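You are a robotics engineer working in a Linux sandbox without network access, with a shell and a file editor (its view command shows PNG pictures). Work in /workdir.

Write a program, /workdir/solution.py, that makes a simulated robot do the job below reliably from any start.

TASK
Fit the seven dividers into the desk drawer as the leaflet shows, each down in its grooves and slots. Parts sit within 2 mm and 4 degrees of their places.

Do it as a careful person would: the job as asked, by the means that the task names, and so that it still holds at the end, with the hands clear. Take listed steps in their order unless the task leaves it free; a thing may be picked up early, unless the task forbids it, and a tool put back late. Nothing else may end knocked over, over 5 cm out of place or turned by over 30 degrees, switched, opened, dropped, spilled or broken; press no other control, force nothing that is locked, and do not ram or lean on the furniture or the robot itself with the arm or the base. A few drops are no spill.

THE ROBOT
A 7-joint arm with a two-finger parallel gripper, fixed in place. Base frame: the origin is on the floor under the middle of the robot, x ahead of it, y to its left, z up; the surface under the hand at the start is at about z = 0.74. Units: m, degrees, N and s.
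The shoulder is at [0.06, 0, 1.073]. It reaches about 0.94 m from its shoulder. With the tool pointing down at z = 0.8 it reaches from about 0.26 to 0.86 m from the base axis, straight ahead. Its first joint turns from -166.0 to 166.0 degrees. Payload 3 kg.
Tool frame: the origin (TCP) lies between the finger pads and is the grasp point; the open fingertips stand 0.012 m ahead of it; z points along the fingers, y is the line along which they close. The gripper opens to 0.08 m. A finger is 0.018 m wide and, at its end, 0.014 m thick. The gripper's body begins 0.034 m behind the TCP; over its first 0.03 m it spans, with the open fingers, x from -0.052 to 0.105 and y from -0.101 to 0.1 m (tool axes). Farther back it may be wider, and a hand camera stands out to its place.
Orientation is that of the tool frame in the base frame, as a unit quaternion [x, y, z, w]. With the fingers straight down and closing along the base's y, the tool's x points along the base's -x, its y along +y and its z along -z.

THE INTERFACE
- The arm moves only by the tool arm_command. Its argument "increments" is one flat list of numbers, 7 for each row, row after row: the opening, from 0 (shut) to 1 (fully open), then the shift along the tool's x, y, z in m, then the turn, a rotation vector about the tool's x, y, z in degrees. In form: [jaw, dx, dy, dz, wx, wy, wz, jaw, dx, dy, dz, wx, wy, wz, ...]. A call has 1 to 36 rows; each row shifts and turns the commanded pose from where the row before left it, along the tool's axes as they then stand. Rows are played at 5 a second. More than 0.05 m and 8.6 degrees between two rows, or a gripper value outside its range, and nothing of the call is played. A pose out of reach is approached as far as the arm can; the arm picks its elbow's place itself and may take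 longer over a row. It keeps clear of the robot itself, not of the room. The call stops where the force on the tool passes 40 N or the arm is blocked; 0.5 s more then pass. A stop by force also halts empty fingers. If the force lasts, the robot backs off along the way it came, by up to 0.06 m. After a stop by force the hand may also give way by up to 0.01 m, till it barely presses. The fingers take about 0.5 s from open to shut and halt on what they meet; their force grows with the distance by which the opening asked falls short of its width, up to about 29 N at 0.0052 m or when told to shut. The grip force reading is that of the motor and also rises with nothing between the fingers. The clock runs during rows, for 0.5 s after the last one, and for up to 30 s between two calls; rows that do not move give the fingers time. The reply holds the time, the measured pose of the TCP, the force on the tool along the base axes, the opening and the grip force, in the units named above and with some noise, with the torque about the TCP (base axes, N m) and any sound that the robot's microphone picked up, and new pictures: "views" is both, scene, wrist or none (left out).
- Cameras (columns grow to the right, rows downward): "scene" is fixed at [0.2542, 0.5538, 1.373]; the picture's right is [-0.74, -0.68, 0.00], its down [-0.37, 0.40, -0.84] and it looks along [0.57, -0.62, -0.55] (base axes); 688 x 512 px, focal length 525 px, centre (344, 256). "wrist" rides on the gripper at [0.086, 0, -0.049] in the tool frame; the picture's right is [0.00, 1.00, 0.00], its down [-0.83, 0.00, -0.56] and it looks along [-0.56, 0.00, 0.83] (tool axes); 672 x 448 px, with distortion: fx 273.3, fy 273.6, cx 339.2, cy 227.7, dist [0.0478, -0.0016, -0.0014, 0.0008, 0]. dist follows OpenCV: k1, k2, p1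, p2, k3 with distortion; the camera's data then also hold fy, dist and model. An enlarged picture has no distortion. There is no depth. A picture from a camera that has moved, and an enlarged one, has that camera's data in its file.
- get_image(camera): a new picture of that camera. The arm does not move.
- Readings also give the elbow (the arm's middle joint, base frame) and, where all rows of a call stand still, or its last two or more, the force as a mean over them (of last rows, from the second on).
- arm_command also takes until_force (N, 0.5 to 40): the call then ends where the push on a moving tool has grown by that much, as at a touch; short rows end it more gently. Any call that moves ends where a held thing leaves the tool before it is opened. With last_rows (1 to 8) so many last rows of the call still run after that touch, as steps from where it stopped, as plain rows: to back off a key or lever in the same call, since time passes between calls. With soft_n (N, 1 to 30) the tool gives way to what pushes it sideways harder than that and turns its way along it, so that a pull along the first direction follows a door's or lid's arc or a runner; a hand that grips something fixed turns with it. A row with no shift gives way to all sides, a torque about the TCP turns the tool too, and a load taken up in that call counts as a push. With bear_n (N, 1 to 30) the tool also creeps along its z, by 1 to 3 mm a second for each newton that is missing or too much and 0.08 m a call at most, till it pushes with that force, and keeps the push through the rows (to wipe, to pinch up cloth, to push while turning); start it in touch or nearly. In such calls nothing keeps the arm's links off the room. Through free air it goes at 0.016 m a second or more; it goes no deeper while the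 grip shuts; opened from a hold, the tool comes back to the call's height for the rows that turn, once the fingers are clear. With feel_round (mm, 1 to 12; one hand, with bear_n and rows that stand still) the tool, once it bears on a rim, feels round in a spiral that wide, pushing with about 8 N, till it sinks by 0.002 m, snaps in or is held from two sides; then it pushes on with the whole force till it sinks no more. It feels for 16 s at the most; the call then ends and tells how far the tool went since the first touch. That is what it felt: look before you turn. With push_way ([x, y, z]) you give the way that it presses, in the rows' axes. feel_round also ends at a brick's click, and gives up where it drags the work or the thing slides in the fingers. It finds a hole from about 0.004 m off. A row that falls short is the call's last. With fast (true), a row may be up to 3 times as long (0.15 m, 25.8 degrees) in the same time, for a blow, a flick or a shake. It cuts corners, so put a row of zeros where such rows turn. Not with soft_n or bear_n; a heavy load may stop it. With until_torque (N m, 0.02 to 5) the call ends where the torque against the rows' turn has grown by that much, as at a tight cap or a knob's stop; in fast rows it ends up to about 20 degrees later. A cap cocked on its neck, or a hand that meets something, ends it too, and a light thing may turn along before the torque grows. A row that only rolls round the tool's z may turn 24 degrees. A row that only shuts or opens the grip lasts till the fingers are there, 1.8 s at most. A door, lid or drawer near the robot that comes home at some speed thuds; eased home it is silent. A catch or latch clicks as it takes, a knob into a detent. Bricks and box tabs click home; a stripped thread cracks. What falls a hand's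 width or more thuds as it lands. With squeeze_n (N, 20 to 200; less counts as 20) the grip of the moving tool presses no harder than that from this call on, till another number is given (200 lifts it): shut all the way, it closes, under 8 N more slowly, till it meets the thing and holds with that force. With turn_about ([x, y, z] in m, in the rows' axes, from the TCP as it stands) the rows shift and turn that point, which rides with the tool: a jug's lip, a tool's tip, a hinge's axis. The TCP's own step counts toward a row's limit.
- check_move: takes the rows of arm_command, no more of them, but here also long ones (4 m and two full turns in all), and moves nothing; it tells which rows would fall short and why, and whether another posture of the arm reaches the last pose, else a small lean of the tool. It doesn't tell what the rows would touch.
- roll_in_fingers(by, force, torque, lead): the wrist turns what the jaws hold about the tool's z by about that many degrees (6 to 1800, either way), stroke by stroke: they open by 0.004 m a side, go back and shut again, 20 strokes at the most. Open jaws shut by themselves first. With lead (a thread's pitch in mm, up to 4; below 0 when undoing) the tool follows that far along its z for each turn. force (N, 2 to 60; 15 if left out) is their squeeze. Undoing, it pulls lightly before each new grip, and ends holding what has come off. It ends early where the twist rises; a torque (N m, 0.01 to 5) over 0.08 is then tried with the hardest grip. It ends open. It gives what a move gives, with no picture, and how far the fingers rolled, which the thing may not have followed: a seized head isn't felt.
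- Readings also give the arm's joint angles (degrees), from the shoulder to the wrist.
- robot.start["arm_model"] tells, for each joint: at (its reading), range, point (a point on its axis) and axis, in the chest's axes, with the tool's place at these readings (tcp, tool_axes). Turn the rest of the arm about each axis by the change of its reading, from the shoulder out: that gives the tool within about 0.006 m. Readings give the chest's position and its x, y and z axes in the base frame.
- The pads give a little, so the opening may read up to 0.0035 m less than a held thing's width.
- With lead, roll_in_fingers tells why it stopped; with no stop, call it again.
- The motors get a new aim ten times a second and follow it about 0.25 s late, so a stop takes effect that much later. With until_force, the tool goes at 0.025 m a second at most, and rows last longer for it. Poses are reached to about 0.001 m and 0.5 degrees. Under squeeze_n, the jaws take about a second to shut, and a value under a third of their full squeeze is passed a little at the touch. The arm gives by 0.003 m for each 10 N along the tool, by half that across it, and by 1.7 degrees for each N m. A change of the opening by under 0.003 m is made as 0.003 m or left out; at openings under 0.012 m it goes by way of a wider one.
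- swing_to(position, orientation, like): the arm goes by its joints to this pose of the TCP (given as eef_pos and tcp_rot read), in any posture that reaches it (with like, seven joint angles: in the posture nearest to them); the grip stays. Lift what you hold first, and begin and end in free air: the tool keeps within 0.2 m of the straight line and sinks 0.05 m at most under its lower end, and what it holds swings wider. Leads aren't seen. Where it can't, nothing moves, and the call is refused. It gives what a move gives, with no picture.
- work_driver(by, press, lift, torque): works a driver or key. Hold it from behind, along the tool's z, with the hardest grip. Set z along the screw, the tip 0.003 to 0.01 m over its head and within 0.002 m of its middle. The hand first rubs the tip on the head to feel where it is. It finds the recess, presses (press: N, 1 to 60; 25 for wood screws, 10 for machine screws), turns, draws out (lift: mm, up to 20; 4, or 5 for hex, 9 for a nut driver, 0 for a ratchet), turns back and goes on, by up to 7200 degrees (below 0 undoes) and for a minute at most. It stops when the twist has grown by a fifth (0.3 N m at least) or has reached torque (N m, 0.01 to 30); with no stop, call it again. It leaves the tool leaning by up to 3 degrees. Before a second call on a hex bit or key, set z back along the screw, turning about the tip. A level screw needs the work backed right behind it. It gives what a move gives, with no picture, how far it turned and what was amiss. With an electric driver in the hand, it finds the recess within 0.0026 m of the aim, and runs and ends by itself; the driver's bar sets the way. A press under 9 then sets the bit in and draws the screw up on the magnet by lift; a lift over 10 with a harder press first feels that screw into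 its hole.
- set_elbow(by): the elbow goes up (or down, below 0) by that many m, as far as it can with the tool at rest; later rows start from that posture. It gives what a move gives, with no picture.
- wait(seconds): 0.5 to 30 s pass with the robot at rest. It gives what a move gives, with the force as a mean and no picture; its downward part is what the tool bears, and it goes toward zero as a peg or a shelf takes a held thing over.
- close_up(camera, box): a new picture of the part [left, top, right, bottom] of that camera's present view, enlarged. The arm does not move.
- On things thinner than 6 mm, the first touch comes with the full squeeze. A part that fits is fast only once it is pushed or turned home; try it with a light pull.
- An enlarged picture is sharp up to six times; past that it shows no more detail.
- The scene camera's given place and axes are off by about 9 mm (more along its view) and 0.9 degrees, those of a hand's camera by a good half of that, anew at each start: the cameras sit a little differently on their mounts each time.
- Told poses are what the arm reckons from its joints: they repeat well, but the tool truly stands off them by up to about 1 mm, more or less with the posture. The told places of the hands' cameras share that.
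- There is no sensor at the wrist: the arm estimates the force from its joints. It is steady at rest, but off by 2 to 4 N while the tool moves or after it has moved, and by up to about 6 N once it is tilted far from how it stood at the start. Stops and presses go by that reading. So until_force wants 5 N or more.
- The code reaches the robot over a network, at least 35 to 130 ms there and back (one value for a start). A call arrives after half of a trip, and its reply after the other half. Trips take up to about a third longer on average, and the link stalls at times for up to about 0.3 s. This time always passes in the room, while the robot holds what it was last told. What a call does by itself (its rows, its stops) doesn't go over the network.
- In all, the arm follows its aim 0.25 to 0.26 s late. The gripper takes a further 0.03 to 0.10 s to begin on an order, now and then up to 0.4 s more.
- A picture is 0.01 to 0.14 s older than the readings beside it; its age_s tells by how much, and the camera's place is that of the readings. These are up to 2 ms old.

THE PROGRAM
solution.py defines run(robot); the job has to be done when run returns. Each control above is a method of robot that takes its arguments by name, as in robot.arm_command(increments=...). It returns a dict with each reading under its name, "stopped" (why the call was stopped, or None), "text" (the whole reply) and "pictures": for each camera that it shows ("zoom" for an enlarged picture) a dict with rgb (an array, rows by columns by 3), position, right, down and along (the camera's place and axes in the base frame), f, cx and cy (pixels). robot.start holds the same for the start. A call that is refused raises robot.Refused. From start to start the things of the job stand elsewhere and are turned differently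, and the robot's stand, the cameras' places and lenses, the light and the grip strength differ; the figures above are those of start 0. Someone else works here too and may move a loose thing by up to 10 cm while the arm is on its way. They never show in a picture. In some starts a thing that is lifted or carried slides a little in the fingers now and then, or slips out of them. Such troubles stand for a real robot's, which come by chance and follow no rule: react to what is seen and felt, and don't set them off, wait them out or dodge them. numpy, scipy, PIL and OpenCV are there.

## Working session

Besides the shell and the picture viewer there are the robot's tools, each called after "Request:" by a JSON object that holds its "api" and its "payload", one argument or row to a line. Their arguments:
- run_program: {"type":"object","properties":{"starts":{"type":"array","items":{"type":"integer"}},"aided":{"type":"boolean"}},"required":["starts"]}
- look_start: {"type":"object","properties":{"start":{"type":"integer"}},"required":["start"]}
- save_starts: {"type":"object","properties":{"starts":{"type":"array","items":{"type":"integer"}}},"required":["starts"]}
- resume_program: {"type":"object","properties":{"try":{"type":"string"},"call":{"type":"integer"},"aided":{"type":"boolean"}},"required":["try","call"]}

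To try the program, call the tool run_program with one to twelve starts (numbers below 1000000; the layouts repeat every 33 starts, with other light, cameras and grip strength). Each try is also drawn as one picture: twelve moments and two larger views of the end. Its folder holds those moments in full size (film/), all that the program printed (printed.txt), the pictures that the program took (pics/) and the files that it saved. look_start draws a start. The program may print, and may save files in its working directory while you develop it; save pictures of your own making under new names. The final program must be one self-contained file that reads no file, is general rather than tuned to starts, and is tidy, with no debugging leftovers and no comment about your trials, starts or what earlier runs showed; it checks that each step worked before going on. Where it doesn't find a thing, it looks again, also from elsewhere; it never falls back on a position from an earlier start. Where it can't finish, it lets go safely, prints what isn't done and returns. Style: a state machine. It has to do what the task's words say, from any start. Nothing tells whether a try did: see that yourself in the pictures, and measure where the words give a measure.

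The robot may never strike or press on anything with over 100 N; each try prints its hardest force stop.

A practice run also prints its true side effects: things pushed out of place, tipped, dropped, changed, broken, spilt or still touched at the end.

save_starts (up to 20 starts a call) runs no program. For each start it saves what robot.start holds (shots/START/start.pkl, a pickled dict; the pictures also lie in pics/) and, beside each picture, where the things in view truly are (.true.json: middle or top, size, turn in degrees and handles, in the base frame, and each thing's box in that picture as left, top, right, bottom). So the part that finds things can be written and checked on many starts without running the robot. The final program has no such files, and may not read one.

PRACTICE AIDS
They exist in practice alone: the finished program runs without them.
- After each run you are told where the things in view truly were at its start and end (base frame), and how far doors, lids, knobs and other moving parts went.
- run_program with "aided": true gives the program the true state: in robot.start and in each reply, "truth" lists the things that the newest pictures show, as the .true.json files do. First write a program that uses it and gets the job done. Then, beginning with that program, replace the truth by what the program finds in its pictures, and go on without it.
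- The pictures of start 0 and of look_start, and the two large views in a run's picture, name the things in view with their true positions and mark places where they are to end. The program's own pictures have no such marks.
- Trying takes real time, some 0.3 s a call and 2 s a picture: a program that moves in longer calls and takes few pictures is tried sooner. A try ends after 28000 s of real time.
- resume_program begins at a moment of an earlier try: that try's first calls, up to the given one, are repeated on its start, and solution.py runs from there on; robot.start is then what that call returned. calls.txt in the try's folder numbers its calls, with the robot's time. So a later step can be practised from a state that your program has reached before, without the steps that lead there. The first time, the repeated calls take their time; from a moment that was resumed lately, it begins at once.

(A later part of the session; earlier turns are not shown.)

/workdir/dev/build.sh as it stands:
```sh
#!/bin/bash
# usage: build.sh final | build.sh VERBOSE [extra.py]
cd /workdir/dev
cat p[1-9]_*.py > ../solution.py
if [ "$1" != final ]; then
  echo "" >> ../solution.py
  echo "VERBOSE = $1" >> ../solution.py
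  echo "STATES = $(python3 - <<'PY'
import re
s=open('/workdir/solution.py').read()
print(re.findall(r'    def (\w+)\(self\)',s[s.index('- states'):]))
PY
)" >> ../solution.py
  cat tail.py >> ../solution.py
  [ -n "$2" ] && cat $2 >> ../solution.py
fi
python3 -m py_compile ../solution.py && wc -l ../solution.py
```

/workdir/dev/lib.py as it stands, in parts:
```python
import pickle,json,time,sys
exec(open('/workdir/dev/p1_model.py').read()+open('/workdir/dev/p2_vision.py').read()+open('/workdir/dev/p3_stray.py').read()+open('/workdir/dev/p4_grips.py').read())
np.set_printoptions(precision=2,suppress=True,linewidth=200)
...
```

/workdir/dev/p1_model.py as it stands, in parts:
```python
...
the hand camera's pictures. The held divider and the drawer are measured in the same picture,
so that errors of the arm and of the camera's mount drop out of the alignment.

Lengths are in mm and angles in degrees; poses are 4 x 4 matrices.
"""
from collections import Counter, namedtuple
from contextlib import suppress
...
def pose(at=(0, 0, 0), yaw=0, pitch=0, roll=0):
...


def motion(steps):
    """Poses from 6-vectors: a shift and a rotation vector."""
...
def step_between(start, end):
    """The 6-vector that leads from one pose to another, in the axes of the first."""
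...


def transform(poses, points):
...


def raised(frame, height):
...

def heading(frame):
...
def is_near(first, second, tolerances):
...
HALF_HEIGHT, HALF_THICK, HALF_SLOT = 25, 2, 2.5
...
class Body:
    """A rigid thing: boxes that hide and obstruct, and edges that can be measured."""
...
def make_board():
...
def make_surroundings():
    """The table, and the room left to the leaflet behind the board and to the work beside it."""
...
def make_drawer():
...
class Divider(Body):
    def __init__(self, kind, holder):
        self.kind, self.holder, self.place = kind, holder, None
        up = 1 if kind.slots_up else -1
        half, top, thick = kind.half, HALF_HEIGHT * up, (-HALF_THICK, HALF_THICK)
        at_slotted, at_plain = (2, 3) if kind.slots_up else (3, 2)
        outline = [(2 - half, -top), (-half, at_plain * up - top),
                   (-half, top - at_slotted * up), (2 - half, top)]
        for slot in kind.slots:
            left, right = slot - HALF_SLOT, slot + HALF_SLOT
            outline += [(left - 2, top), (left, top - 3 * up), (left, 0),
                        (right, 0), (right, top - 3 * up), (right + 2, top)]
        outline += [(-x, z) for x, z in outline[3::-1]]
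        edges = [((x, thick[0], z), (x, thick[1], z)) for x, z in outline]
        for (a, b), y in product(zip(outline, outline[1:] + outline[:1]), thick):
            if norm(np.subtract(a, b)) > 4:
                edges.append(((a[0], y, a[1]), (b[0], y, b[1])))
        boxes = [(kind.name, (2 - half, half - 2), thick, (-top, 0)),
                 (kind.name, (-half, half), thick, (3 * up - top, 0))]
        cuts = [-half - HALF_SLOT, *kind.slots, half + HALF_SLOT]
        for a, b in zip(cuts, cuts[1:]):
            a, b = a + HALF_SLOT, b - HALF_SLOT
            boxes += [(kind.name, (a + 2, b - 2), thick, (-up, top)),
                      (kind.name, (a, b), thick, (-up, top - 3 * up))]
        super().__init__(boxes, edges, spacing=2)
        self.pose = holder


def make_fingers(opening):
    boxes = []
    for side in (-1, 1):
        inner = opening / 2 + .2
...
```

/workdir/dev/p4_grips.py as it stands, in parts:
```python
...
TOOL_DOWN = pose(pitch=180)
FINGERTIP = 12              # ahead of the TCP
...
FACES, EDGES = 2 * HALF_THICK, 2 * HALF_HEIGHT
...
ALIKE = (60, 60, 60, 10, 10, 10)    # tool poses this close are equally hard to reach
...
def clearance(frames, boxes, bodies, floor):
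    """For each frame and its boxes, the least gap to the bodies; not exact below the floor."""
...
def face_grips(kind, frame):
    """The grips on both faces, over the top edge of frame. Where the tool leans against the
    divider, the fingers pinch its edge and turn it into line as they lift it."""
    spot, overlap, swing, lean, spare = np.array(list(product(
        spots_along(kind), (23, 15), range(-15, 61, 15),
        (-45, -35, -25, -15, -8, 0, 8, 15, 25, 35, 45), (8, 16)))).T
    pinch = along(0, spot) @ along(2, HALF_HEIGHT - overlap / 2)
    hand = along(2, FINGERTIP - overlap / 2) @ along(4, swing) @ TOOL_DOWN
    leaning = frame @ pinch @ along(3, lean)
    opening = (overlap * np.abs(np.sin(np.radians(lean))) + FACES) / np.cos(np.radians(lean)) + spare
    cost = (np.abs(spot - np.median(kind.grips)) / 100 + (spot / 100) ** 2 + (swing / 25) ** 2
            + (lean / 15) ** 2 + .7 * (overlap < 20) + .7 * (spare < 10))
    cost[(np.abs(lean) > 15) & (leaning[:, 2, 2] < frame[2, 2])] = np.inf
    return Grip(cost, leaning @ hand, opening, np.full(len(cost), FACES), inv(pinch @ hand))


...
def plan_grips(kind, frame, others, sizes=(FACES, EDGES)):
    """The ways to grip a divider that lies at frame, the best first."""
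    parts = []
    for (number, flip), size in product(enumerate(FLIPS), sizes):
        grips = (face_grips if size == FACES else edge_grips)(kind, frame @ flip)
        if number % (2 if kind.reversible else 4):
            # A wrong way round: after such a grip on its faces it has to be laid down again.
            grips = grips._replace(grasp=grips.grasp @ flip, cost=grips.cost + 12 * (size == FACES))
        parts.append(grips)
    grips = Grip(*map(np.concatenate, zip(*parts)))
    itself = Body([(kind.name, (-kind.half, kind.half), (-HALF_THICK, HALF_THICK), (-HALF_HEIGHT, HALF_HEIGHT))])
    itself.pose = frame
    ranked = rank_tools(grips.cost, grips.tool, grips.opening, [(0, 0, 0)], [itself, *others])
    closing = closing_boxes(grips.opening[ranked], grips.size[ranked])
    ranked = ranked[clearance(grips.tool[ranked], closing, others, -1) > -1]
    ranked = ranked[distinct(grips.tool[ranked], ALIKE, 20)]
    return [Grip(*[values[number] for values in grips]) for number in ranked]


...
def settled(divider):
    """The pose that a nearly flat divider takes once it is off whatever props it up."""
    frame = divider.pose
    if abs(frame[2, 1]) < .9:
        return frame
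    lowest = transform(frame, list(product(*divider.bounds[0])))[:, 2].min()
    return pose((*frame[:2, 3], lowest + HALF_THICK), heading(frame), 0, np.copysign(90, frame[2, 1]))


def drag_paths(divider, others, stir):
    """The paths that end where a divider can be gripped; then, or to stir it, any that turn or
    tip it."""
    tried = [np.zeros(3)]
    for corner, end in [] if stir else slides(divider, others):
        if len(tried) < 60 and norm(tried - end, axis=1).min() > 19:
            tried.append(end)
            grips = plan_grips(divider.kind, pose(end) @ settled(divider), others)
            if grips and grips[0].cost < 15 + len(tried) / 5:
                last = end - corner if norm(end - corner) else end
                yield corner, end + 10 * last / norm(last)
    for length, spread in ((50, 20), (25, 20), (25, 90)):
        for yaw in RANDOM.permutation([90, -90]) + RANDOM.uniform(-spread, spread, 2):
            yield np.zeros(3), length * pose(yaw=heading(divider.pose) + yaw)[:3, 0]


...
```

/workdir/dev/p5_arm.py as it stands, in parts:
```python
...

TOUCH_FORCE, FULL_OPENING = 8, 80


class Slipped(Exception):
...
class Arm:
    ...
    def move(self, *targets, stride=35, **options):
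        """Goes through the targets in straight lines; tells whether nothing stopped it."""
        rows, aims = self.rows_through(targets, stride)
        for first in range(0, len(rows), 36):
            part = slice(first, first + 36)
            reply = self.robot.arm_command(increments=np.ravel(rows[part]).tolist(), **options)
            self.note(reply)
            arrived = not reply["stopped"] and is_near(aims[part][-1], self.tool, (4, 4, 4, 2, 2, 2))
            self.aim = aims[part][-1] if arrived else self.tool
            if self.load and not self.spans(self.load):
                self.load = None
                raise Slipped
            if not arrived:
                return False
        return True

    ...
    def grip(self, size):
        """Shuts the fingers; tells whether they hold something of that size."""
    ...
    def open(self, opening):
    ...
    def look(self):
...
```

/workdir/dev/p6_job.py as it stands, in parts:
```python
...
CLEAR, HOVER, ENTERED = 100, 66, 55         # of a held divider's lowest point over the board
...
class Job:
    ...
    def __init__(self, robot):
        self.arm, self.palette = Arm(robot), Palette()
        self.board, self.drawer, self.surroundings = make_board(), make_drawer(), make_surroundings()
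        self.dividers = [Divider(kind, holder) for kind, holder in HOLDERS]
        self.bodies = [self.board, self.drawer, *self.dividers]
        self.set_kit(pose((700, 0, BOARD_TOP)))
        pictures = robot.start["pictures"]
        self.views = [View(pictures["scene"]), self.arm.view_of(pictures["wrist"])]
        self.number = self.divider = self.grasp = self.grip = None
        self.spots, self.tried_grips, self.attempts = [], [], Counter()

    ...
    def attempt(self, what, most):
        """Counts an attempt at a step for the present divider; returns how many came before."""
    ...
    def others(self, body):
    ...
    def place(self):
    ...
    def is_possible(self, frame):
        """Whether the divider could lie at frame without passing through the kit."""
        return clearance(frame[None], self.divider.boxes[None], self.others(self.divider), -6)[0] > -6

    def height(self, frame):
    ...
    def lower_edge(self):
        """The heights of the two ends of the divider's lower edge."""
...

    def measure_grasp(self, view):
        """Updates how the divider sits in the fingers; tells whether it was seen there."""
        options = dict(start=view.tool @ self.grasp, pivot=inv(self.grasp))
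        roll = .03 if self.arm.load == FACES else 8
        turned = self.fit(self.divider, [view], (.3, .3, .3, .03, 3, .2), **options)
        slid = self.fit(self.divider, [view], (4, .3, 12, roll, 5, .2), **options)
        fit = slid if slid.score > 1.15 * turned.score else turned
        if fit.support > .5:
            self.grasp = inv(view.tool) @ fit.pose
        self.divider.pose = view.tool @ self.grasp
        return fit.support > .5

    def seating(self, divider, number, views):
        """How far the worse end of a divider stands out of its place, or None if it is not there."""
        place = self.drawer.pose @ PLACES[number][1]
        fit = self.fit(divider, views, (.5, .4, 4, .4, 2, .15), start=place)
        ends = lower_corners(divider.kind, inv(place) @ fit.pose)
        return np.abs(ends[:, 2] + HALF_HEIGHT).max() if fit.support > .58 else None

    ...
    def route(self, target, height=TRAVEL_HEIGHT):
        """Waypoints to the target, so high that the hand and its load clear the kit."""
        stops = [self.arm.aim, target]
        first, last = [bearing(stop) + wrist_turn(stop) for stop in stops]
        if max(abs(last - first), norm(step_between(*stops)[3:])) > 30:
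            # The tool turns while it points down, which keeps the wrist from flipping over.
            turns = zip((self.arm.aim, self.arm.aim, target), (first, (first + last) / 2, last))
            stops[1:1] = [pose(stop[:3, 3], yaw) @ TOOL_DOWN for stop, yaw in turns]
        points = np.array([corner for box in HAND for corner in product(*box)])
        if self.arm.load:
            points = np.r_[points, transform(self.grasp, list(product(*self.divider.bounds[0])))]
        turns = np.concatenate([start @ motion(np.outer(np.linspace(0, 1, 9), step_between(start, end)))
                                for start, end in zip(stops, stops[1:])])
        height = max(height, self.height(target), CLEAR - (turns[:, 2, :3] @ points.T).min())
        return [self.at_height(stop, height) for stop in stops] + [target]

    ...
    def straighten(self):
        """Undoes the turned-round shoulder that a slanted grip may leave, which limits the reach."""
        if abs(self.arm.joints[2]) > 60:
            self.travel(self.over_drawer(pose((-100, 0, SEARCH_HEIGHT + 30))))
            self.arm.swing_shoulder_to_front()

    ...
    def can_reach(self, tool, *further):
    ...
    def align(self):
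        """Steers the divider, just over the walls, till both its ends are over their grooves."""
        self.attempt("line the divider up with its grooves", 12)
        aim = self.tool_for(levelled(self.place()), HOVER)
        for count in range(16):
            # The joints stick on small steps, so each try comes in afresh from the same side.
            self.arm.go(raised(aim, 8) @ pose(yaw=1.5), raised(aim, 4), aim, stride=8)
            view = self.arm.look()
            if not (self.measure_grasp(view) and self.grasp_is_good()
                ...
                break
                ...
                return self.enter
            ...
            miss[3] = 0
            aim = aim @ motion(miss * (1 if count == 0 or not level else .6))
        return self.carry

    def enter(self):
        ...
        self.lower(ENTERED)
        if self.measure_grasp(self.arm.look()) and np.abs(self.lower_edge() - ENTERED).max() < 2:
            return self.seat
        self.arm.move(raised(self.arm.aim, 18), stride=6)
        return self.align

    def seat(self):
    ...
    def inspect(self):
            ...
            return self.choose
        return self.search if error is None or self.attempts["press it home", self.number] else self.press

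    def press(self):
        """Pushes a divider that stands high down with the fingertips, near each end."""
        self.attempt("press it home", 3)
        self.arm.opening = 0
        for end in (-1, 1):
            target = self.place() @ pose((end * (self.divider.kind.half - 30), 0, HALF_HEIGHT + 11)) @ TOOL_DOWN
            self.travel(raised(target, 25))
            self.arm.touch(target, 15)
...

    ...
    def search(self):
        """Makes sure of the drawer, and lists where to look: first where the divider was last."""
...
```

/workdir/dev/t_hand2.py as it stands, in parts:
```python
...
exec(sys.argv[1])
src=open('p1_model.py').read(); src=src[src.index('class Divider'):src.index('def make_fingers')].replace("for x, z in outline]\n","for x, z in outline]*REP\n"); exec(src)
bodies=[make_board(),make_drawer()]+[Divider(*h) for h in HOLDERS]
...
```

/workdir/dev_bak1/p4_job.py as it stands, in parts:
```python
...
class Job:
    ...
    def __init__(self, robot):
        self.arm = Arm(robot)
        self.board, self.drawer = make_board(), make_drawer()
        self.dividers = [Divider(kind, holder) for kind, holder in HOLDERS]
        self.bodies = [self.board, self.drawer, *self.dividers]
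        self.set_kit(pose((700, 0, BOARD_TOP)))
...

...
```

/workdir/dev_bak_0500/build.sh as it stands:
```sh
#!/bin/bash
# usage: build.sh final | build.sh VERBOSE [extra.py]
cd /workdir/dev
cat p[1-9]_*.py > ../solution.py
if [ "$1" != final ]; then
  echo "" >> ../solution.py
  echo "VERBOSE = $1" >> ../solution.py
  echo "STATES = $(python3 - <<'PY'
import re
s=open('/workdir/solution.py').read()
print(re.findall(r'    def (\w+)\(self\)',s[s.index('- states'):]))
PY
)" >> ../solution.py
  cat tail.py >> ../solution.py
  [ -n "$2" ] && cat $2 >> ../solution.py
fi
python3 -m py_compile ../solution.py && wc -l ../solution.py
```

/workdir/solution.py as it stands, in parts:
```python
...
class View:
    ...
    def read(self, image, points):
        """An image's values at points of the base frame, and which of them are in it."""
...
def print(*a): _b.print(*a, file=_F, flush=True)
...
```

```bash
cd /workdir/dev; python3 - <<'EOF'
def sub(f,*pairs):
    p=open(f).read()
    for a,b in pairs:
        assert p.count(a)==1,(f,a,p.count(a))
        p=p.replace(a,b)
    open(f,'w').write(p)
sub('p1_model.py',('''so that errors of the arm and of the camera's mount drop out of the alignment.
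''','''so that errors of the arm and of the camera's mount drop out of the alignment.

A divider that has left the fingers or its holder is searched for, dragged free if need be,
and gripped as it lies; on top of the drawer's front panel it gets the usual grip again.
'''),
('''        self.pose = holder

''','''        self.pose = holder

    def corners(self):
        return np.array(list(product(*self.bounds[0])))

'''))
sub('p4_grips.py',
('''    opening = (overlap * np.abs(np.sin(np.radians(lean))) + FACES) / np.cos(np.radians(lean)) + spare
''','''    opening = overlap * np.abs(np.tan(np.radians(lean))) + FACES / np.cos(np.radians(lean)) + spare
'''),
('''    itself = Body([(kind.name, (-kind.half, kind.half), (-HALF_THICK, HALF_THICK), (-HALF_HEIGHT, HALF_HEIGHT))])
''','''    itself = Body([(kind.name, *np.outer((kind.half, HALF_THICK, HALF_HEIGHT), (-1, 1)))])
'''),
('''    lowest = transform(frame, list(product(*divider.bounds[0])))[:, 2].min()
    return pose((*frame[:2, 3], lowest + HALF_THICK), heading(frame), 0, np.copysign(90, frame[2, 1]))
''','''    height = transform(frame, divider.corners())[:, 2].min() + HALF_THICK
    return pose((*frame[:2, 3], height), heading(frame), roll=np.copysign(90, frame[2, 1]))
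'''),
('''    """The paths that end where a divider can be gripped; then, or to stir it, any that turn or
    tip it."""''','''    """The paths that end where a divider can be gripped, then any that may turn or tip it.
    To stir it, only the latter."""'''))
sub('p5_arm.py',
('''            arrived = not reply["stopped"] and is_near(aims[part][-1], self.tool, (4, 4, 4, 2, 2, 2))
''','''            arrived = not reply["stopped"] and is_near(aims[part][-1], self.tool, ARRIVED)
'''),
('''TOUCH_FORCE, FULL_OPENING = 8, 80
''','''TOUCH_FORCE, FULL_OPENING = 8, 80
ARRIVED = (4, 4, 4, 2, 2, 2)
'''))
sub('p6_job.py',
('''        self.board, self.drawer, self.surroundings = make_board(), make_drawer(), make_surroundings()
''','''        self.board, self.drawer = make_board(), make_drawer()
        self.surroundings = make_surroundings()
'''),
('''        return clearance(frame[None], self.divider.boxes[None], self.others(self.divider), -6)[0] > -6
''','''        gap, = clearance(frame[None], self.divider.boxes[None], self.others(self.divider), -6)
        return gap > -6
'''),
('''"""How far the worse end of a divider stands out of its place, or None if it is not there."""''','''"""How far the worse end of a divider stands out of its place; None if it is not there."""'''),
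('''            points = np.r_[points, transform(self.grasp, list(product(*self.divider.bounds[0])))]
        turns = np.concatenate([start @ motion(np.outer(np.linspace(0, 1, 9), step_between(start, end)))
                                for start, end in zip(stops, stops[1:])])
''','''            points = np.r_[points, transform(self.grasp, self.divider.corners())]
        turns = np.concatenate([start @ motion(np.linspace(0, step_between(start, end), 9))
                                for start, end in zip(stops, stops[1:])])
'''),
('''"""Undoes the turned-round shoulder that a slanted grip may leave, which limits the reach."""''','''"""A slanted grip may leave the shoulder turned round, which limits the arm's reach."""'''),
('''        return self.search if error is None or self.attempts["press it home", self.number] else self.press
''','''        if error is None or self.attempts["press it home", self.number]:
            return self.search
        return self.press
'''),
('''        self.attempt("press it home", 3)
        self.arm.opening = 0
        for end in (-1, 1):
            target = self.place() @ pose((end * (self.divider.kind.half - 30), 0, HALF_HEIGHT + 11)) @ TOOL_DOWN
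''','''        self.attempt("press it home", 1)
        self.arm.opening = 0
        for spot in (30 - self.divider.kind.half, self.divider.kind.half - 30):
            target = self.place() @ pose((spot, 0, HALF_HEIGHT + FINGERTIP - 1)) @ TOOL_DOWN
'''),
('''    def measure_grasp(self, view):
        """Updates how the divider sits in the fingers; tells whether it was seen there."""
''','''    def measure_grasp(self, view, doubt=1.15):
        """Updates how the divider sits in the fingers; tells whether it was seen there. It turns
        more readily than it slides, so a slide has to fit better by the factor doubt."""
'''),
("slid.score > 1.15 * turned.score","slid.score > doubt * turned.score"),
('''        if self.measure_grasp(self.arm.look()) and np.abs(self.lower_edge() - ENTERED).max() < 2:
            return self.seat
        self.arm.move(raised(self.arm.aim, 18), stride=6)
        return self.align
''','''        seen = self.measure_grasp(self.arm.look(), doubt=1.4)
        if seen and np.abs(self.lower_edge() - ENTERED).max() < 2:
            return self.seat
        self.arm.move(raised(self.arm.aim, 18), stride=6)
        return self.regrip if self.attempt("enter the grooves", 8) % 2 else self.align
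'''))
EOF
./build.sh final; awk 'length>100{print FNR": "length": "$0}' ../solution.py; python3 - <<'EOF'
import ast,re,collections
s=open('/workdir/solution.py').read(); t=ast.parse(s)
names=collections.Counter(re.findall(r'[A-Za-z_]\w*',s))
print([n for n,c in names.items() if c==1 and re.search(r'(def |class |^|, |self\.)'+n+r'\b(\(| =|,)',s,re.M) and (n.isupper() or re.search('def '+n,s) or re.search(r'self\.'+n,s))])
EOF
sed -n '/^# -* the job/,$p' ../solution.py | sed -n '425,450p'
```

```text
1466 ../solution.py
['run']
        flips = FLIPS[::2] if self.divider.kind.reversible else FLIPS[:1]
        if any(is_near(self.place(), found @ flip, (2, 2, 1.5, 2, 1, 1)) for flip in flips):
            return self.inspect
        return self.plan

    def plan(self):
        """Chooses a grip that is clear, in reach and has not failed yet, or else makes room."""
        if any(other.place is not None and other.place > self.number for other in self.dividers):
            raise GiveUp("could not correct a divider that lies under others")
        seen = inv(self.board.pose) @ self.divider.pose
        juts_out = norm((seen[:3, 3] - LYING[:3, 3])[::2]) < 6 and seen[0, 2] < -.98
        grips = plan_grips(self.divider.kind, self.divider.pose, self.obstacles(),
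                           [FACES] if juts_out else [FACES, EDGES])
        for self.grip in grips if len(self.tried_grips) < 3 else []:
            if not any(is_near(self.grip.tool, tried, ALIKE) for tried in self.tried_grips):
                if self.can_reach(self.grip.tool):
                    self.tried_grips.append(self.grip.tool)
                    return self.take
        self.tried_grips = []
        twins = [other for other in self.candidates()
                 if other is not self.divider and self.in_holder(other)]
        if twins and abs(seen[1, 3]) > 175:
            # It lies beside the drawer; there is more room round it once its twin is gone.
            self.divider = twins[0]
            return self.locate
        return self.drag
```

```bash
cd /workdir/dev; cat > sub.py <<'EOF'
def sub(f,*pairs):
    p=open('/workdir/dev/'+f).read()
    for a,b in pairs:
        assert p.count(a)==1,(f,a,p.count(a))
        p=p.replace(a,b)
    open('/workdir/dev/'+f,'w').write(p)
EOF
python3 - <<'EOF'
from sub import sub
sub('p6_job.py',
('''        for self.grip in grips if len(self.tried_grips) < 3 else []:
            if not any(is_near(self.grip.tool, tried, ALIKE) for tried in self.tried_grips):
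                if self.can_reach(self.grip.tool):
                    self.tried_grips.append(self.grip.tool)
                    return self.take
''','''        untried = [grip for grip in grips
                   if not any(is_near(grip.tool, tried, ALIKE) for tried in self.tried_grips)]
        self.grip = next((grip for grip in untried if self.can_reach(grip.tool)), None)
        if self.grip and len(self.tried_grips) < 3:
            self.tried_grips.append(self.grip.tool)
            return self.take
'''),
('''        self.attempt("line the divider up with its grooves", 12)
''','''        failures = self.attempt("line the divider up with its grooves", 12)
'''),
('''else .6))
        return self.carry
''','''else .6))
        return self.regrip if failures % 3 == 2 else self.carry
'''))
EOF
./build.sh 0
```

```text
1571 ../solution.py
```

Request:
{"api": "run_program", "payload": {
  "starts": [100,101,102,103,104,105,106,107,108,109,110,111]
}}

```text
start 100: the program ran to its end; ended at 278 s after 189 calls; force stops 0; side effects: none; picture: runs/027_start100/film.png
truly, at the start (base frame, m): long divider middle [0.283, 0.728, 0.78], turned 45.0 degrees; long divider middle [0.251, 0.76, 0.78], turned 45.0 degrees; cross divider middle [0.219, 0.792, 0.78], turned 45.0 degrees; cross divider middle [0.188, 0.824, 0.78], turned 45.0 degrees; short divider middle [0.608, 0.403, 0.78], turned 45.0 degrees; short divider middle [0.644, 0.368, 0.78], turned 45.0 degrees; short divider middle [0.679, 0.332, 0.78], turned 45.0 degrees; grooved desk drawer middle [0.437, 0.564, 0.792], turned -45.0 degrees; divider kit board middle [0.442, 0.569, 0.756], turned -45.0 degrees
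truly, at the end (base frame, m): long divider middle [0.474, 0.601, 0.786], turned 135.0 degrees; long divider middle [0.424, 0.551, 0.786], turned 135.0 degrees; cross divider middle [0.414, 0.611, 0.786], turned 45.0 degrees; cross divider middle [0.484, 0.541, 0.786], turned 45.0 degrees; short divider middle [0.356, 0.625, 0.786], turned 45.0 degrees; short divider middle [0.428, 0.555, 0.786], turned 45.0 degrees; short divider middle [0.498, 0.484, 0.786], turned 45.0 degrees; grooved desk drawer middle [0.437, 0.564, 0.792], turned -45.0 degrees; divider kit board middle [0.442, 0.569, 0.756], turned -45.0 degrees; divider leaflet middle [0.639, 0.803, 0.873], turned -42.0 degrees
All seven dividers are in place.

start 101: the program ran to its end; ended at 295 s after 192 calls; force stops 0; side effects: none; picture: runs/027_start101/film.png
truly, at the start (base frame, m): long divider middle [0.283, 0.728, 0.78], turned 45.0 degrees; long divider middle [0.251, 0.76, 0.78], turned 45.0 degrees; cross divider middle [0.219, 0.792, 0.78], turned 45.0 degrees; cross divider middle [0.188, 0.824, 0.78], turned 45.0 degrees; short divider middle [0.608, 0.403, 0.78], turned 45.0 degrees; short divider middle [0.644, 0.368, 0.78], turned 45.0 degrees; short divider middle [0.679, 0.332, 0.78], turned 45.0 degrees; grooved desk drawer middle [0.437, 0.564, 0.792], turned -45.0 degrees; divider kit board middle [0.442, 0.569, 0.756], turned -45.0 degrees
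truly, at the end (base frame, m): long divider middle [0.474, 0.601, 0.786], turned 135.0 degrees; long divider middle [0.424, 0.551, 0.786], turned 135.0 degrees; cross divider middle [0.414, 0.612, 0.786], turned 45.0 degrees; cross divider middle [0.484, 0.541, 0.786], turned 45.0 degrees; short divider middle [0.356, 0.625, 0.786], turned 45.0 degrees; short divider middle [0.427, 0.555, 0.786], turned 45.0 degrees; short divider middle [0.498, 0.484, 0.786], turned 45.0 degrees; grooved desk drawer middle [0.437, 0.564, 0.792], turned -45.0 degrees; divider kit board middle [0.442, 0.569, 0.756], turned -45.0 degrees; divider leaflet middle [0.661, 0.79, 0.873], turned -47.0 degrees; trolley kit board middle [0.431, 0.587, 0.56], turned -45.0 degrees
truly, parts that move: island right top drawer slides from 0 (shut) to 351 (open) mm: 0 at the start, 0 to 0 on the way, 0 at the end
All seven dividers are in place.

start 102: the program ran to its end; ended at 272 s after 176 calls; force stops 0; side effects: none; picture: runs/027_start102/film.png
truly, at the start (base frame, m): long divider middle [0.665, 0.215, 0.78], turned 0.0 degrees; long divider middle [0.665, 0.26, 0.78], turned 0.0 degrees; cross divider middle [0.665, 0.305, 0.78], turned 0.0 degrees; cross divider middle [0.665, 0.35, 0.78], turned 0.0 degrees; short divider middle [0.665, -0.245, 0.78], turned 0.0 degrees; short divider middle [0.665, -0.295, 0.78], turned 0.0 degrees; short divider middle [0.665, -0.345, 0.78], turned 0.0 degrees; grooved desk drawer middle [0.658, -0.01, 0.792], turned -90.0 degrees; divider kit board middle [0.665, -0.01, 0.756], turned -90.0 degrees
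truly, at the end (base frame, m): long divider middle [0.71, -0.01, 0.786], turned 90.0 degrees; long divider middle [0.64, -0.01, 0.786], turned 90.0 degrees; cross divider middle [0.675, 0.04, 0.786], turned 0.0 degrees; cross divider middle [0.675, -0.06, 0.786], turned 0.0 degrees; short divider middle [0.644, 0.09, 0.786], turned 0.0 degrees; short divider middle [0.644, -0.01, 0.786], turned 0.0 degrees; short divider middle [0.644, -0.11, 0.786], turned 0.0 degrees; grooved desk drawer middle [0.658, -0.01, 0.792], turned -90.0 degrees; divider kit board middle [0.665, -0.01, 0.756], turned -90.0 degrees; divider leaflet middle [0.972, -0.045, 0.873], turned -95.0 degrees
truly, parts that move: island right top drawer slides from 0 (shut) to 351 (open) mm: 0 at the start, 0 to 0 on the way, 0 at the end
All seven dividers are in place.

start 103: the program ran to its end; ended at 270 s after 178 calls; force stops 0; side effects: none; picture: runs/027_start103/film.png
truly, at the start (base frame, m): long divider middle [0.715, 0.165, 0.78], turned 0.0 degrees; long divider middle [0.715, 0.21, 0.78], turned 0.0 degrees; cross divider middle [0.715, 0.255, 0.78], turned 0.0 degrees; cross divider middle [0.715, 0.3, 0.78], turned 0.0 degrees; short divider middle [0.715, -0.295, 0.78], turned 0.0 degrees; short divider middle [0.715, -0.345, 0.78], turned 0.0 degrees; short divider middle [0.715, -0.395, 0.78], turned 0.0 degrees; grooved desk drawer middle [0.708, -0.06, 0.792], turned -90.0 degrees
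truly, at the end (base frame, m): long divider middle [0.76, -0.06, 0.786], turned 90.0 degrees; long divider middle [0.69, -0.06, 0.786], turned 90.0 degrees; cross divider middle [0.725, -0.01, 0.786], turned 0.0 degrees; cross divider middle [0.725, -0.11, 0.786], turned 0.0 degrees; short divider middle [0.694, 0.04, 0.786], turned 0.0 degrees; short divider middle [0.695, -0.06, 0.786], turned 0.0 degrees; short divider middle [0.694, -0.16, 0.786], turned 0.0 degrees; grooved desk drawer middle [0.708, -0.06, 0.792], turned -90.0 degrees; divider kit board middle [0.715, -0.06, 0.756], turned -90.0 degrees; divider leaflet middle [1.035, -0.063, 0.873], turned -85.0 degrees
All seven dividers are in place.

start 104: the program ran to its end; ended at 658 s after 353 calls; force stops 0; side effects: none; picture: runs/027_start104/film.png
truly, at the start (base frame, m): long divider middle [0.665, 0.215, 0.78], turned 0.0 degrees; long divider middle [0.665, 0.26, 0.78], turned 0.0 degrees; cross divider middle [0.665, 0.305, 0.78], turned 0.0 degrees; cross divider middle [0.665, 0.35, 0.78], turned 0.0 degrees; short divider middle [0.665, -0.245, 0.78], turned 0.0 degrees; short divider middle [0.665, -0.295, 0.78], turned 0.0 degrees; short divider middle [0.665, -0.345, 0.78], turned 0.0 degrees
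truly, at the end (base frame, m): long divider middle [0.709, -0.009, 0.786], turned 90.0 degrees; long divider middle [0.639, -0.01, 0.786], turned 90.0 degrees; cross divider middle [0.674, 0.041, 0.786], turned 0.0 degrees; cross divider middle [0.674, -0.06, 0.786], turned 0.0 degrees; short divider middle [0.644, -0.01, 0.786], turned 0.0 degrees; short divider middle [0.643, 0.091, 0.786], turned 0.0 degrees; short divider middle [0.644, -0.109, 0.786], turned 0.0 degrees; grooved desk drawer middle [0.656, -0.01, 0.792], turned -90.0 degrees; divider kit board middle [0.665, -0.01, 0.756], turned -90.0 degrees; divider leaflet middle [0.968, -0.043, 0.873], turned -84.0 degrees
truly, parts that move: first panel cam turns from 0 (shut) to 170 (open) degrees: -0 at the start, -0 to -0 on the way, -0 at the end; island right top drawer slides from 0 (shut) to 351 (open) mm: 0 at the start, 0 to 0 on the way, 0 at the end
All seven dividers are in place.

start 105: the program ran to its end; ended at 333 s after 227 calls; force stops 0; side effects: none; picture: runs/027_start105/film.png
truly, at the start (base frame, m): long divider middle [0.665, 0.215, 0.78], turned 0.0 degrees; long divider middle [0.665, 0.26, 0.78], turned 0.0 degrees; cross divider middle [0.665, 0.305, 0.78], turned 0.0 degrees; cross divider middle [0.665, 0.35, 0.78], turned 0.0 degrees; short divider middle [0.665, -0.245, 0.78], turned 0.0 degrees; short divider middle [0.665, -0.295, 0.78], turned 0.0 degrees; short divider middle [0.665, -0.345, 0.78], turned 0.0 degrees
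truly, at the end (base frame, m): long divider middle [0.71, -0.01, 0.786], turned 90.0 degrees; long divider middle [0.64, -0.01, 0.786], turned 90.0 degrees; cross divider middle [0.674, 0.04, 0.786], turned 0.0 degrees; cross divider middle [0.674, -0.06, 0.786], turned 0.0 degrees; short divider middle [0.644, 0.09, 0.786], turned 0.0 degrees; short divider middle [0.644, -0.01, 0.786], turned 0.0 degrees; short divider middle [0.644, -0.11, 0.786], turned 0.0 degrees; grooved desk drawer middle [0.658, -0.01, 0.792], turned -90.0 degrees; divider kit board middle [0.665, -0.01, 0.756], turned -90.0 degrees; divider leaflet middle [0.98, -0.049, 0.873], turned -81.0 degrees
All seven dividers are in place.

start 106: the program ran to its end; ended at 302 s after 202 calls; force stops 0; side effects: none; picture: runs/027_start106/film.png
truly, at the start (base frame, m): long divider middle [0.665, 0.265, 0.78], turned 0.0 degrees; long divider middle [0.665, 0.31, 0.78], turned 0.0 degrees; cross divider middle [0.665, 0.355, 0.78], turned 0.0 degrees; cross divider middle [0.665, 0.4, 0.78], turned 0.0 degrees; short divider middle [0.665, -0.195, 0.78], turned 0.0 degrees; short divider middle [0.665, -0.245, 0.78], turned 0.0 degrees; short divider middle [0.665, -0.295, 0.78], turned 0.0 degrees; grooved desk drawer middle [0.658, 0.04, 0.792], turned -90.0 degrees; divider kit board middle [0.665, 0.04, 0.756], turned -90.0 degrees
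truly, at the end (base frame, m): long divider middle [0.71, 0.04, 0.786], turned 90.0 degrees; long divider middle [0.64, 0.04, 0.786], turned 90.0 degrees; cross divider middle [0.675, 0.09, 0.786], turned 0.0 degrees; cross divider middle [0.675, -0.01, 0.786], turned 0.0 degrees; short divider middle [0.645, 0.14, 0.786], turned 0.0 degrees; short divider middle [0.644, 0.04, 0.786], turned 0.0 degrees; short divider middle [0.644, -0.06, 0.786], turned 0.0 degrees; grooved desk drawer middle [0.658, 0.04, 0.792], turned -90.0 degrees; divider kit board middle [0.665, 0.04, 0.756], turned -90.0 degrees; divider leaflet middle [0.958, 0.054, 0.873], turned -89.0 degrees
All seven dividers are in place.

start 107: the program ran to its end; ended at 286 s after 201 calls; force stops 0; side effects: none; picture: runs/027_start107/film.png
truly, at the start (base frame, m): long divider middle [0.389, 0.693, 0.78], turned 45.0 degrees; long divider middle [0.357, 0.725, 0.78], turned 45.0 degrees; cross divider middle [0.325, 0.757, 0.78], turned 45.0 degrees; cross divider middle [0.294, 0.788, 0.78], turned 45.0 degrees; short divider middle [0.714, 0.368, 0.78], turned 45.0 degrees; short divider middle [0.75, 0.332, 0.78], turned 45.0 degrees; short divider middle [0.785, 0.297, 0.78], turned 45.0 degrees; grooved desk drawer middle [0.543, 0.528, 0.792], turned -45.0 degrees; divider kit board middle [0.548, 0.534, 0.756], turned -45.0 degrees
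truly, at the end (base frame, m): long divider middle [0.58, 0.566, 0.786], turned 135.0 degrees; long divider middle [0.531, 0.517, 0.786], turned 135.0 degrees; cross divider middle [0.52, 0.577, 0.786], turned 45.0 degrees; cross divider middle [0.591, 0.506, 0.786], turned 45.0 degrees; short divider middle [0.463, 0.591, 0.786], turned 45.0 degrees; short divider middle [0.533, 0.52, 0.786], turned 45.0 degrees; short divider middle [0.604, 0.449, 0.786], turned 45.0 degrees; grooved desk drawer middle [0.543, 0.529, 0.792], turned -45.0 degrees; divider kit board middle [0.548, 0.534, 0.756], turned -45.0 degrees; divider leaflet middle [0.818, 0.718, 0.873], turned -56.0 degrees
All seven dividers are in place.

start 108: the program ran to its end; ended at 290 s after 184 calls; force stops 0; side effects: none; picture: runs/027_start108/film.png
truly, at the start (base frame, m): long divider middle [0.665, 0.215, 0.78], turned 0.0 degrees; long divider middle [0.665, 0.26, 0.78], turned 0.0 degrees; cross divider middle [0.665, 0.305, 0.78], turned 0.0 degrees; cross divider middle [0.665, 0.35, 0.78], turned 0.0 degrees; short divider middle [0.665, -0.245, 0.78], turned 0.0 degrees; short divider middle [0.665, -0.295, 0.78], turned 0.0 degrees; short divider middle [0.665, -0.345, 0.78], turned 0.0 degrees
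truly, at the end (base frame, m): long divider middle [0.71, -0.01, 0.786], turned 90.0 degrees; long divider middle [0.64, -0.01, 0.786], turned 90.0 degrees; cross divider middle [0.675, 0.04, 0.786], turned 0.0 degrees; cross divider middle [0.675, -0.06, 0.786], turned 0.0 degrees; short divider middle [0.644, 0.09, 0.786], turned 0.0 degrees; short divider middle [0.644, -0.01, 0.786], turned 0.0 degrees; short divider middle [0.645, -0.11, 0.786], turned 0.0 degrees; grooved desk drawer middle [0.658, -0.01, 0.792], turned -90.0 degrees; divider kit board middle [0.665, -0.01, 0.756], turned -90.0 degrees; divider leaflet middle [0.985, 0.04, 0.873], turned -101.0 degrees
truly, parts that move: island right top drawer slides from 0 (shut) to 351 (open) mm: 0 at the start, 0 to 0 on the way, 0 at the end
All seven dividers are in place.

start 109: the program ran to its end; ended at 297 s after 196 calls; force stops 0; side effects: none; picture: runs/027_start109/film.png
truly, at the start (base frame, m): long divider middle [0.665, 0.165, 0.78], turned 0.0 degrees; long divider middle [0.665, 0.21, 0.78], turned 0.0 degrees; cross divider middle [0.665, 0.255, 0.78], turned 0.0 degrees; cross divider middle [0.665, 0.3, 0.78], turned 0.0 degrees; short divider middle [0.665, -0.295, 0.78], turned 0.0 degrees; short divider middle [0.665, -0.345, 0.78], turned 0.0 degrees; short divider middle [0.665, -0.395, 0.78], turned 0.0 degrees; grooved desk drawer middle [0.658, -0.06, 0.792], turned -90.0 degrees; divider kit board middle [0.665, -0.06, 0.756], turned -90.0 degrees
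truly, at the end (base frame, m): long divider middle [0.71, -0.06, 0.786], turned 90.0 degrees; long divider middle [0.64, -0.06, 0.786], turned 90.0 degrees; cross divider middle [0.675, -0.01, 0.786], turned 0.0 degrees; cross divider middle [0.676, -0.111, 0.786], turned 0.0 degrees; short divider middle [0.644, 0.04, 0.786], turned 0.0 degrees; short divider middle [0.644, -0.06, 0.786], turned 0.0 degrees; short divider middle [0.645, -0.161, 0.786], turned 0.0 degrees; grooved desk drawer middle [0.658, -0.06, 0.792], turned -90.0 degrees; divider kit board middle [0.665, -0.06, 0.756], turned -90.0 degrees; divider leaflet middle [0.992, -0.085, 0.873], turned -89.0 degrees
truly, parts that move: island right top drawer slides from 0 (shut) to 351 (open) mm: 0 at the start, 0 to 0 on the way, 0 at the end
All seven dividers are in place.

start 110: the program ran to its end; ended at 307 s after 201 calls; force stops 0; side effects: none; picture: runs/027_start110/film.png
truly, at the start (base frame, m): long divider middle [0.354, 0.658, 0.78], turned 45.0 degrees; long divider middle [0.322, 0.689, 0.78], turned 45.0 degrees; cross divider middle [0.29, 0.721, 0.78], turned 45.0 degrees; cross divider middle [0.258, 0.753, 0.78], turned 45.0 degrees; short divider middle [0.679, 0.332, 0.78], turned 45.0 degrees; short divider middle [0.714, 0.297, 0.78], turned 45.0 degrees; short divider middle [0.75, 0.262, 0.78], turned 45.0 degrees; grooved desk drawer middle [0.507, 0.493, 0.792], turned -45.0 degrees
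truly, at the end (base frame, m): long divider middle [0.545, 0.53, 0.786], turned 135.0 degrees; long divider middle [0.495, 0.48, 0.786], turned 135.0 degrees; cross divider middle [0.484, 0.54, 0.786], turned 45.0 degrees; cross divider middle [0.556, 0.47, 0.786], turned 45.0 degrees; short divider middle [0.427, 0.554, 0.786], turned 45.0 degrees; short divider middle [0.498, 0.483, 0.786], turned 45.0 degrees; short divider middle [0.569, 0.413, 0.786], turned 45.0 degrees; grooved desk drawer middle [0.507, 0.493, 0.792], turned -45.0 degrees; divider kit board middle [0.513, 0.498, 0.756], turned -45.0 degrees; divider leaflet middle [0.706, 0.771, 0.873], turned -37.0 degrees
truly, parts that move: island right top drawer slides from 0 (shut) to 351 (open) mm: 0 at the start, 0 to 0 on the way, 0 at the end
All seven dividers are in place.

start 111: the program ran to its end; ended at 275 s after 182 calls; force stops 0; side effects: none; picture: runs/027_start111/film.png
truly, at the start (base frame, m): long divider middle [0.318, 0.693, 0.78], turned 45.0 degrees; long divider middle [0.287, 0.725, 0.78], turned 45.0 degrees; cross divider middle [0.255, 0.757, 0.78], turned 45.0 degrees; cross divider middle [0.223, 0.788, 0.78], turned 45.0 degrees; short divider middle [0.644, 0.368, 0.78], turned 45.0 degrees; short divider middle [0.679, 0.332, 0.78], turned 45.0 degrees; short divider middle [0.714, 0.297, 0.78], turned 45.0 degrees; grooved desk drawer middle [0.472, 0.528, 0.792], turned -45.0 degrees
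truly, at the end (base frame, m): long divider middle [0.509, 0.566, 0.786], turned 135.0 degrees; long divider middle [0.46, 0.516, 0.786], turned 135.0 degrees; cross divider middle [0.449, 0.577, 0.786], turned 45.0 degrees; cross divider middle [0.52, 0.505, 0.786], turned 45.0 degrees; short divider middle [0.392, 0.59, 0.786], turned 45.0 degrees; short divider middle [0.463, 0.519, 0.786], turned 45.0 degrees; short divider middle [0.534, 0.449, 0.786], turned 45.0 degrees; grooved desk drawer middle [0.472, 0.529, 0.792], turned -45.0 degrees; divider kit board middle [0.477, 0.534, 0.756], turned -45.0 degrees; divider leaflet middle [0.671, 0.765, 0.873], turned -42.0 degrees
All seven dividers are in place.
```

```bash
cd /workdir/dev; python3 sum.py 027; cat ../runs/027_start105/trace.txt | cut -c1-200
```

```text
027_start100 enter[2]>align@76
027_start101 carry[4]>regrip@118 regrip@120
027_start102 
027_start103 
027_start104 
  #1 pick slip@47 (-10,271,25|0,0,0) F0 
  #4 carry slip@137 (-12,-258,20|0,0,90) twin (-12,-256,20|-2,0,90) E6 lay@189 (-129,36,76|-90,0,90) F35 
  #6 carry slip@244 (-16,-369,2|-0,0,90) drag@259 (-144,-340,2|-0,0,90) E6 lay@284 (-128,36,76|-90,0,90) F35 regrip@311
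027_start105 (-10,-335,25|-0,-0,0) F0
027_start106 
027_start107 
027_start108 
027_start109 
027_start110 carry[5]>regrip@144 regrip@146
027_start111 
survey[None] 1-2 > calibrate 
calibrate[None] 3-12 > choose [-4.04  1.3  10.08  0.59  0.13  0.64][674.54 -10.08 755.53   0.     0.    -0.01]
align[0] 22-29 > enter ends y [ 0.45 -0.4 ] x 0.21 z [65.58 66.08] grasp [ -0.2   -0.57 -14.13   0.01  -0.14  -0.03]
enter[0] 30-31 > seat ends y [ 0.21 -0.2 ] x -0.17 z [54.61 54.81] grasp [ -0.23  -0.55 -14.13   0.01  -0.1   -0.  ]
inspect[0] 35-38 > choose [-0.06  0.12 -0.03  0.12 -0.04 -0.05] 0.83
align[1] 48-61 > enter ends y [0.41 0.32] x 0.12 z [66.39 65.68] grasp [ -0.1   -0.57 -14.59   0.02  -0.21  -0.02]
enter[1] 62-63 > seat ends y [0.32 0.21] x 0.16 z [55.47 54.48] grasp [ -0.01  -0.56 -14.62   0.02  -0.17  -0.02]
inspect[1] 67-70 > choose [-0.16  0.01 -0.04  0.18 -0.02 -0.  ] 0.80
align[2] 80-85 > enter ends y [ 0.15 -0.17] x 0.05 z [66.54 65.98] grasp [ 54.13  -0.48 -15.3   -0.03   0.47   0.03]
enter[2] 86-87 > seat ends y [ 0.28 -0.23] x 0.44 z [55.06 54.92] grasp [ 54.28  -0.54 -15.13  -0.03   0.34  -0.02]
inspect[2] 91-94 > choose [ 0.04 -0.54  0.25  0.15 -0.07  0.01] 0.67
align[3] 104-107 > enter ends y [0.24 0.4 ] x -0.09 z [66.09 65.77] grasp [ 54.62  -0.48 -15.21  -0.02   0.34   0.02]
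enter[3] 108-109 > seat ends y [0.01 0.08] x -0.02 z [55.25 55.67] grasp [ 54.78  -0.48 -15.    -0.02   0.15   0.01]
inspect[3] 113-116 > choose [-0.27 -0.12 -0.19  0.03 -0.16  0.  ] 0.68
align[4] 126-133 > enter ends y [-0.39 -0.16] x -0.06 z [66.85 65.81] grasp [ 23.12  -0.39 -15.63  -0.03   0.53   0.1 ]
enter[4] 134-135 > seat ends y [-0.25  0.06] x 0.01 z [56.21 55.4 ] grasp [ 23.15  -0.38 -15.6   -0.04   0.47   0.1 ]
inspect[4] 139-142 > choose [-0.32  0.04  0.12  0.34  0.01 -0.05] 0.64
align[5] 152-165 > enter ends y [0.23 0.41] x -0.13 z [66.16 66.09] grasp [ 22.95  -0.48 -14.84  -0.04   0.3    0.03]
enter[5] 166-167 > seat ends y [ 0.04 -0.06] x 0.42 z [54.82 55.3 ] grasp [ 23.18  -0.56 -14.74  -0.04   0.11  -0.08]
inspect[5] 171-174 > choose [-0.6   0.39  0.24 -0.02 -0.03  0.06] 0.63
scan[6] 179-184 > plan at [  -9.8 -335.    24.9] ypr [-0.1 -0.   0.5]
plan[6] 185-185 > take cost 0.1 open 20 size 4 tilt 1 turn 29 tool [-35.   0.  14.   0.  -0.   0.] lean 0
take[6] 186-192 > lift w 4.1 tool [-35.   0.  14.   0.  -0.   0.]
lift[6] 193-195 > carry w 4.1 tool [-34.6   0.5  14.2   0.   -0.2   0.1]
align[6] 198-211 > enter ends y [ 0.17 -0.17] x -0.21 z [66.31 66.08] grasp [ 34.57  -0.64 -14.33  -0.04   0.19  -0.1 ]
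enter[6] 212-213 > seat ends y [ 0.16 -0.32] x -0.08 z [55.48 55.59] grasp [ 34.63  -0.67 -14.19  -0.04   0.07  -0.13]
   ! 214 t: 311.8 | contact_force: [0.0, 1.2, 1.0] | width: 0.0041 | stopped in row 15: the force on the tool changed by as much as was asked; the commanded pose now lies on the row's line, as far alo
inspect[6] 218-221 > choose [ 0.09  0.08  0.28  0.33 -0.14 -0.02] 0.67
review[None] 222-227 > finish [np.float64(0.82), np.float64(0.83), np.float64(0.67), np.float64(0.69), np.float64(0.68), np.float64(0.67), np.float64(0.67)][np.float64(0.1), np.float64(0.1), np.float6
All seven dividers are in place.
finish[None] 228-227 > None 
```

```bash
cd /workdir; cat dev/build.sh; ls dev; wc -l solution.py dev/p*.py
```

```text
#!/bin/bash
# usage: build.sh final | build.sh VERBOSE [extra.py]
cd /workdir/dev
cat p[1-9]_*.py > ../solution.py
if [ "$1" != final ]; then
  echo "" >> ../solution.py
  echo "VERBOSE = $1" >> ../solution.py
  echo "STATES = $(python3 - <<'PY'
import re
s=open('/workdir/solution.py').read()
print(re.findall(r'    def (\w+)\(self\)',s[s.index('- states'):]))
PY
)" >> ../solution.py
  cat tail.py >> ../solution.py
  [ -n "$2" ] && cat $2 >> ../solution.py
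fi
python3 -m py_compile ../solution.py && wc -l ../solution.py
all_scenes.png
build.sh
explore_head.py
geo.pkl
geo.py
hand_rows.pkl
hand_set.pkl
lib.py
mk_hand.py
mk_hand2.py
mount3.pkl
o.png
p1_model.py
p2_old.txt
p2_vision.py
p3_stray.py
p4_grips.py
p5_arm.py
p6_job.py
rep.py
res4_0.pkl
res4_1.pkl
res_a.pkl
res_b.pkl
res_c.pkl
res_d.pkl
res_e.pkl
res_f.pkl
room.png
sub.py
sum.py
t_calls.py
t_coarse.py
t_col.py
t_elbow.py
t_find.py
t_fit.py
t_fit2.py
t_hand.py
t_hand2.py
t_hand3.py
t_hand4.py
t_hand5.py
t_like.py
t_one.py
t_p2.py
t_plan.py
t_room.py
t_sheet.py
t_tip.py
t_tone.py
t_two.py
tail.py
tri.py
x_deep.py
x_drop.py
x_hand.py
x_unw.py
  1571 solution.py
   247 dev/p1_model.py
   240 dev/p2_vision.py
    95 dev/p3_stray.py
   203 dev/p4_grips.py
   123 dev/p5_arm.py
   559 dev/p6_job.py
  3038 total
```

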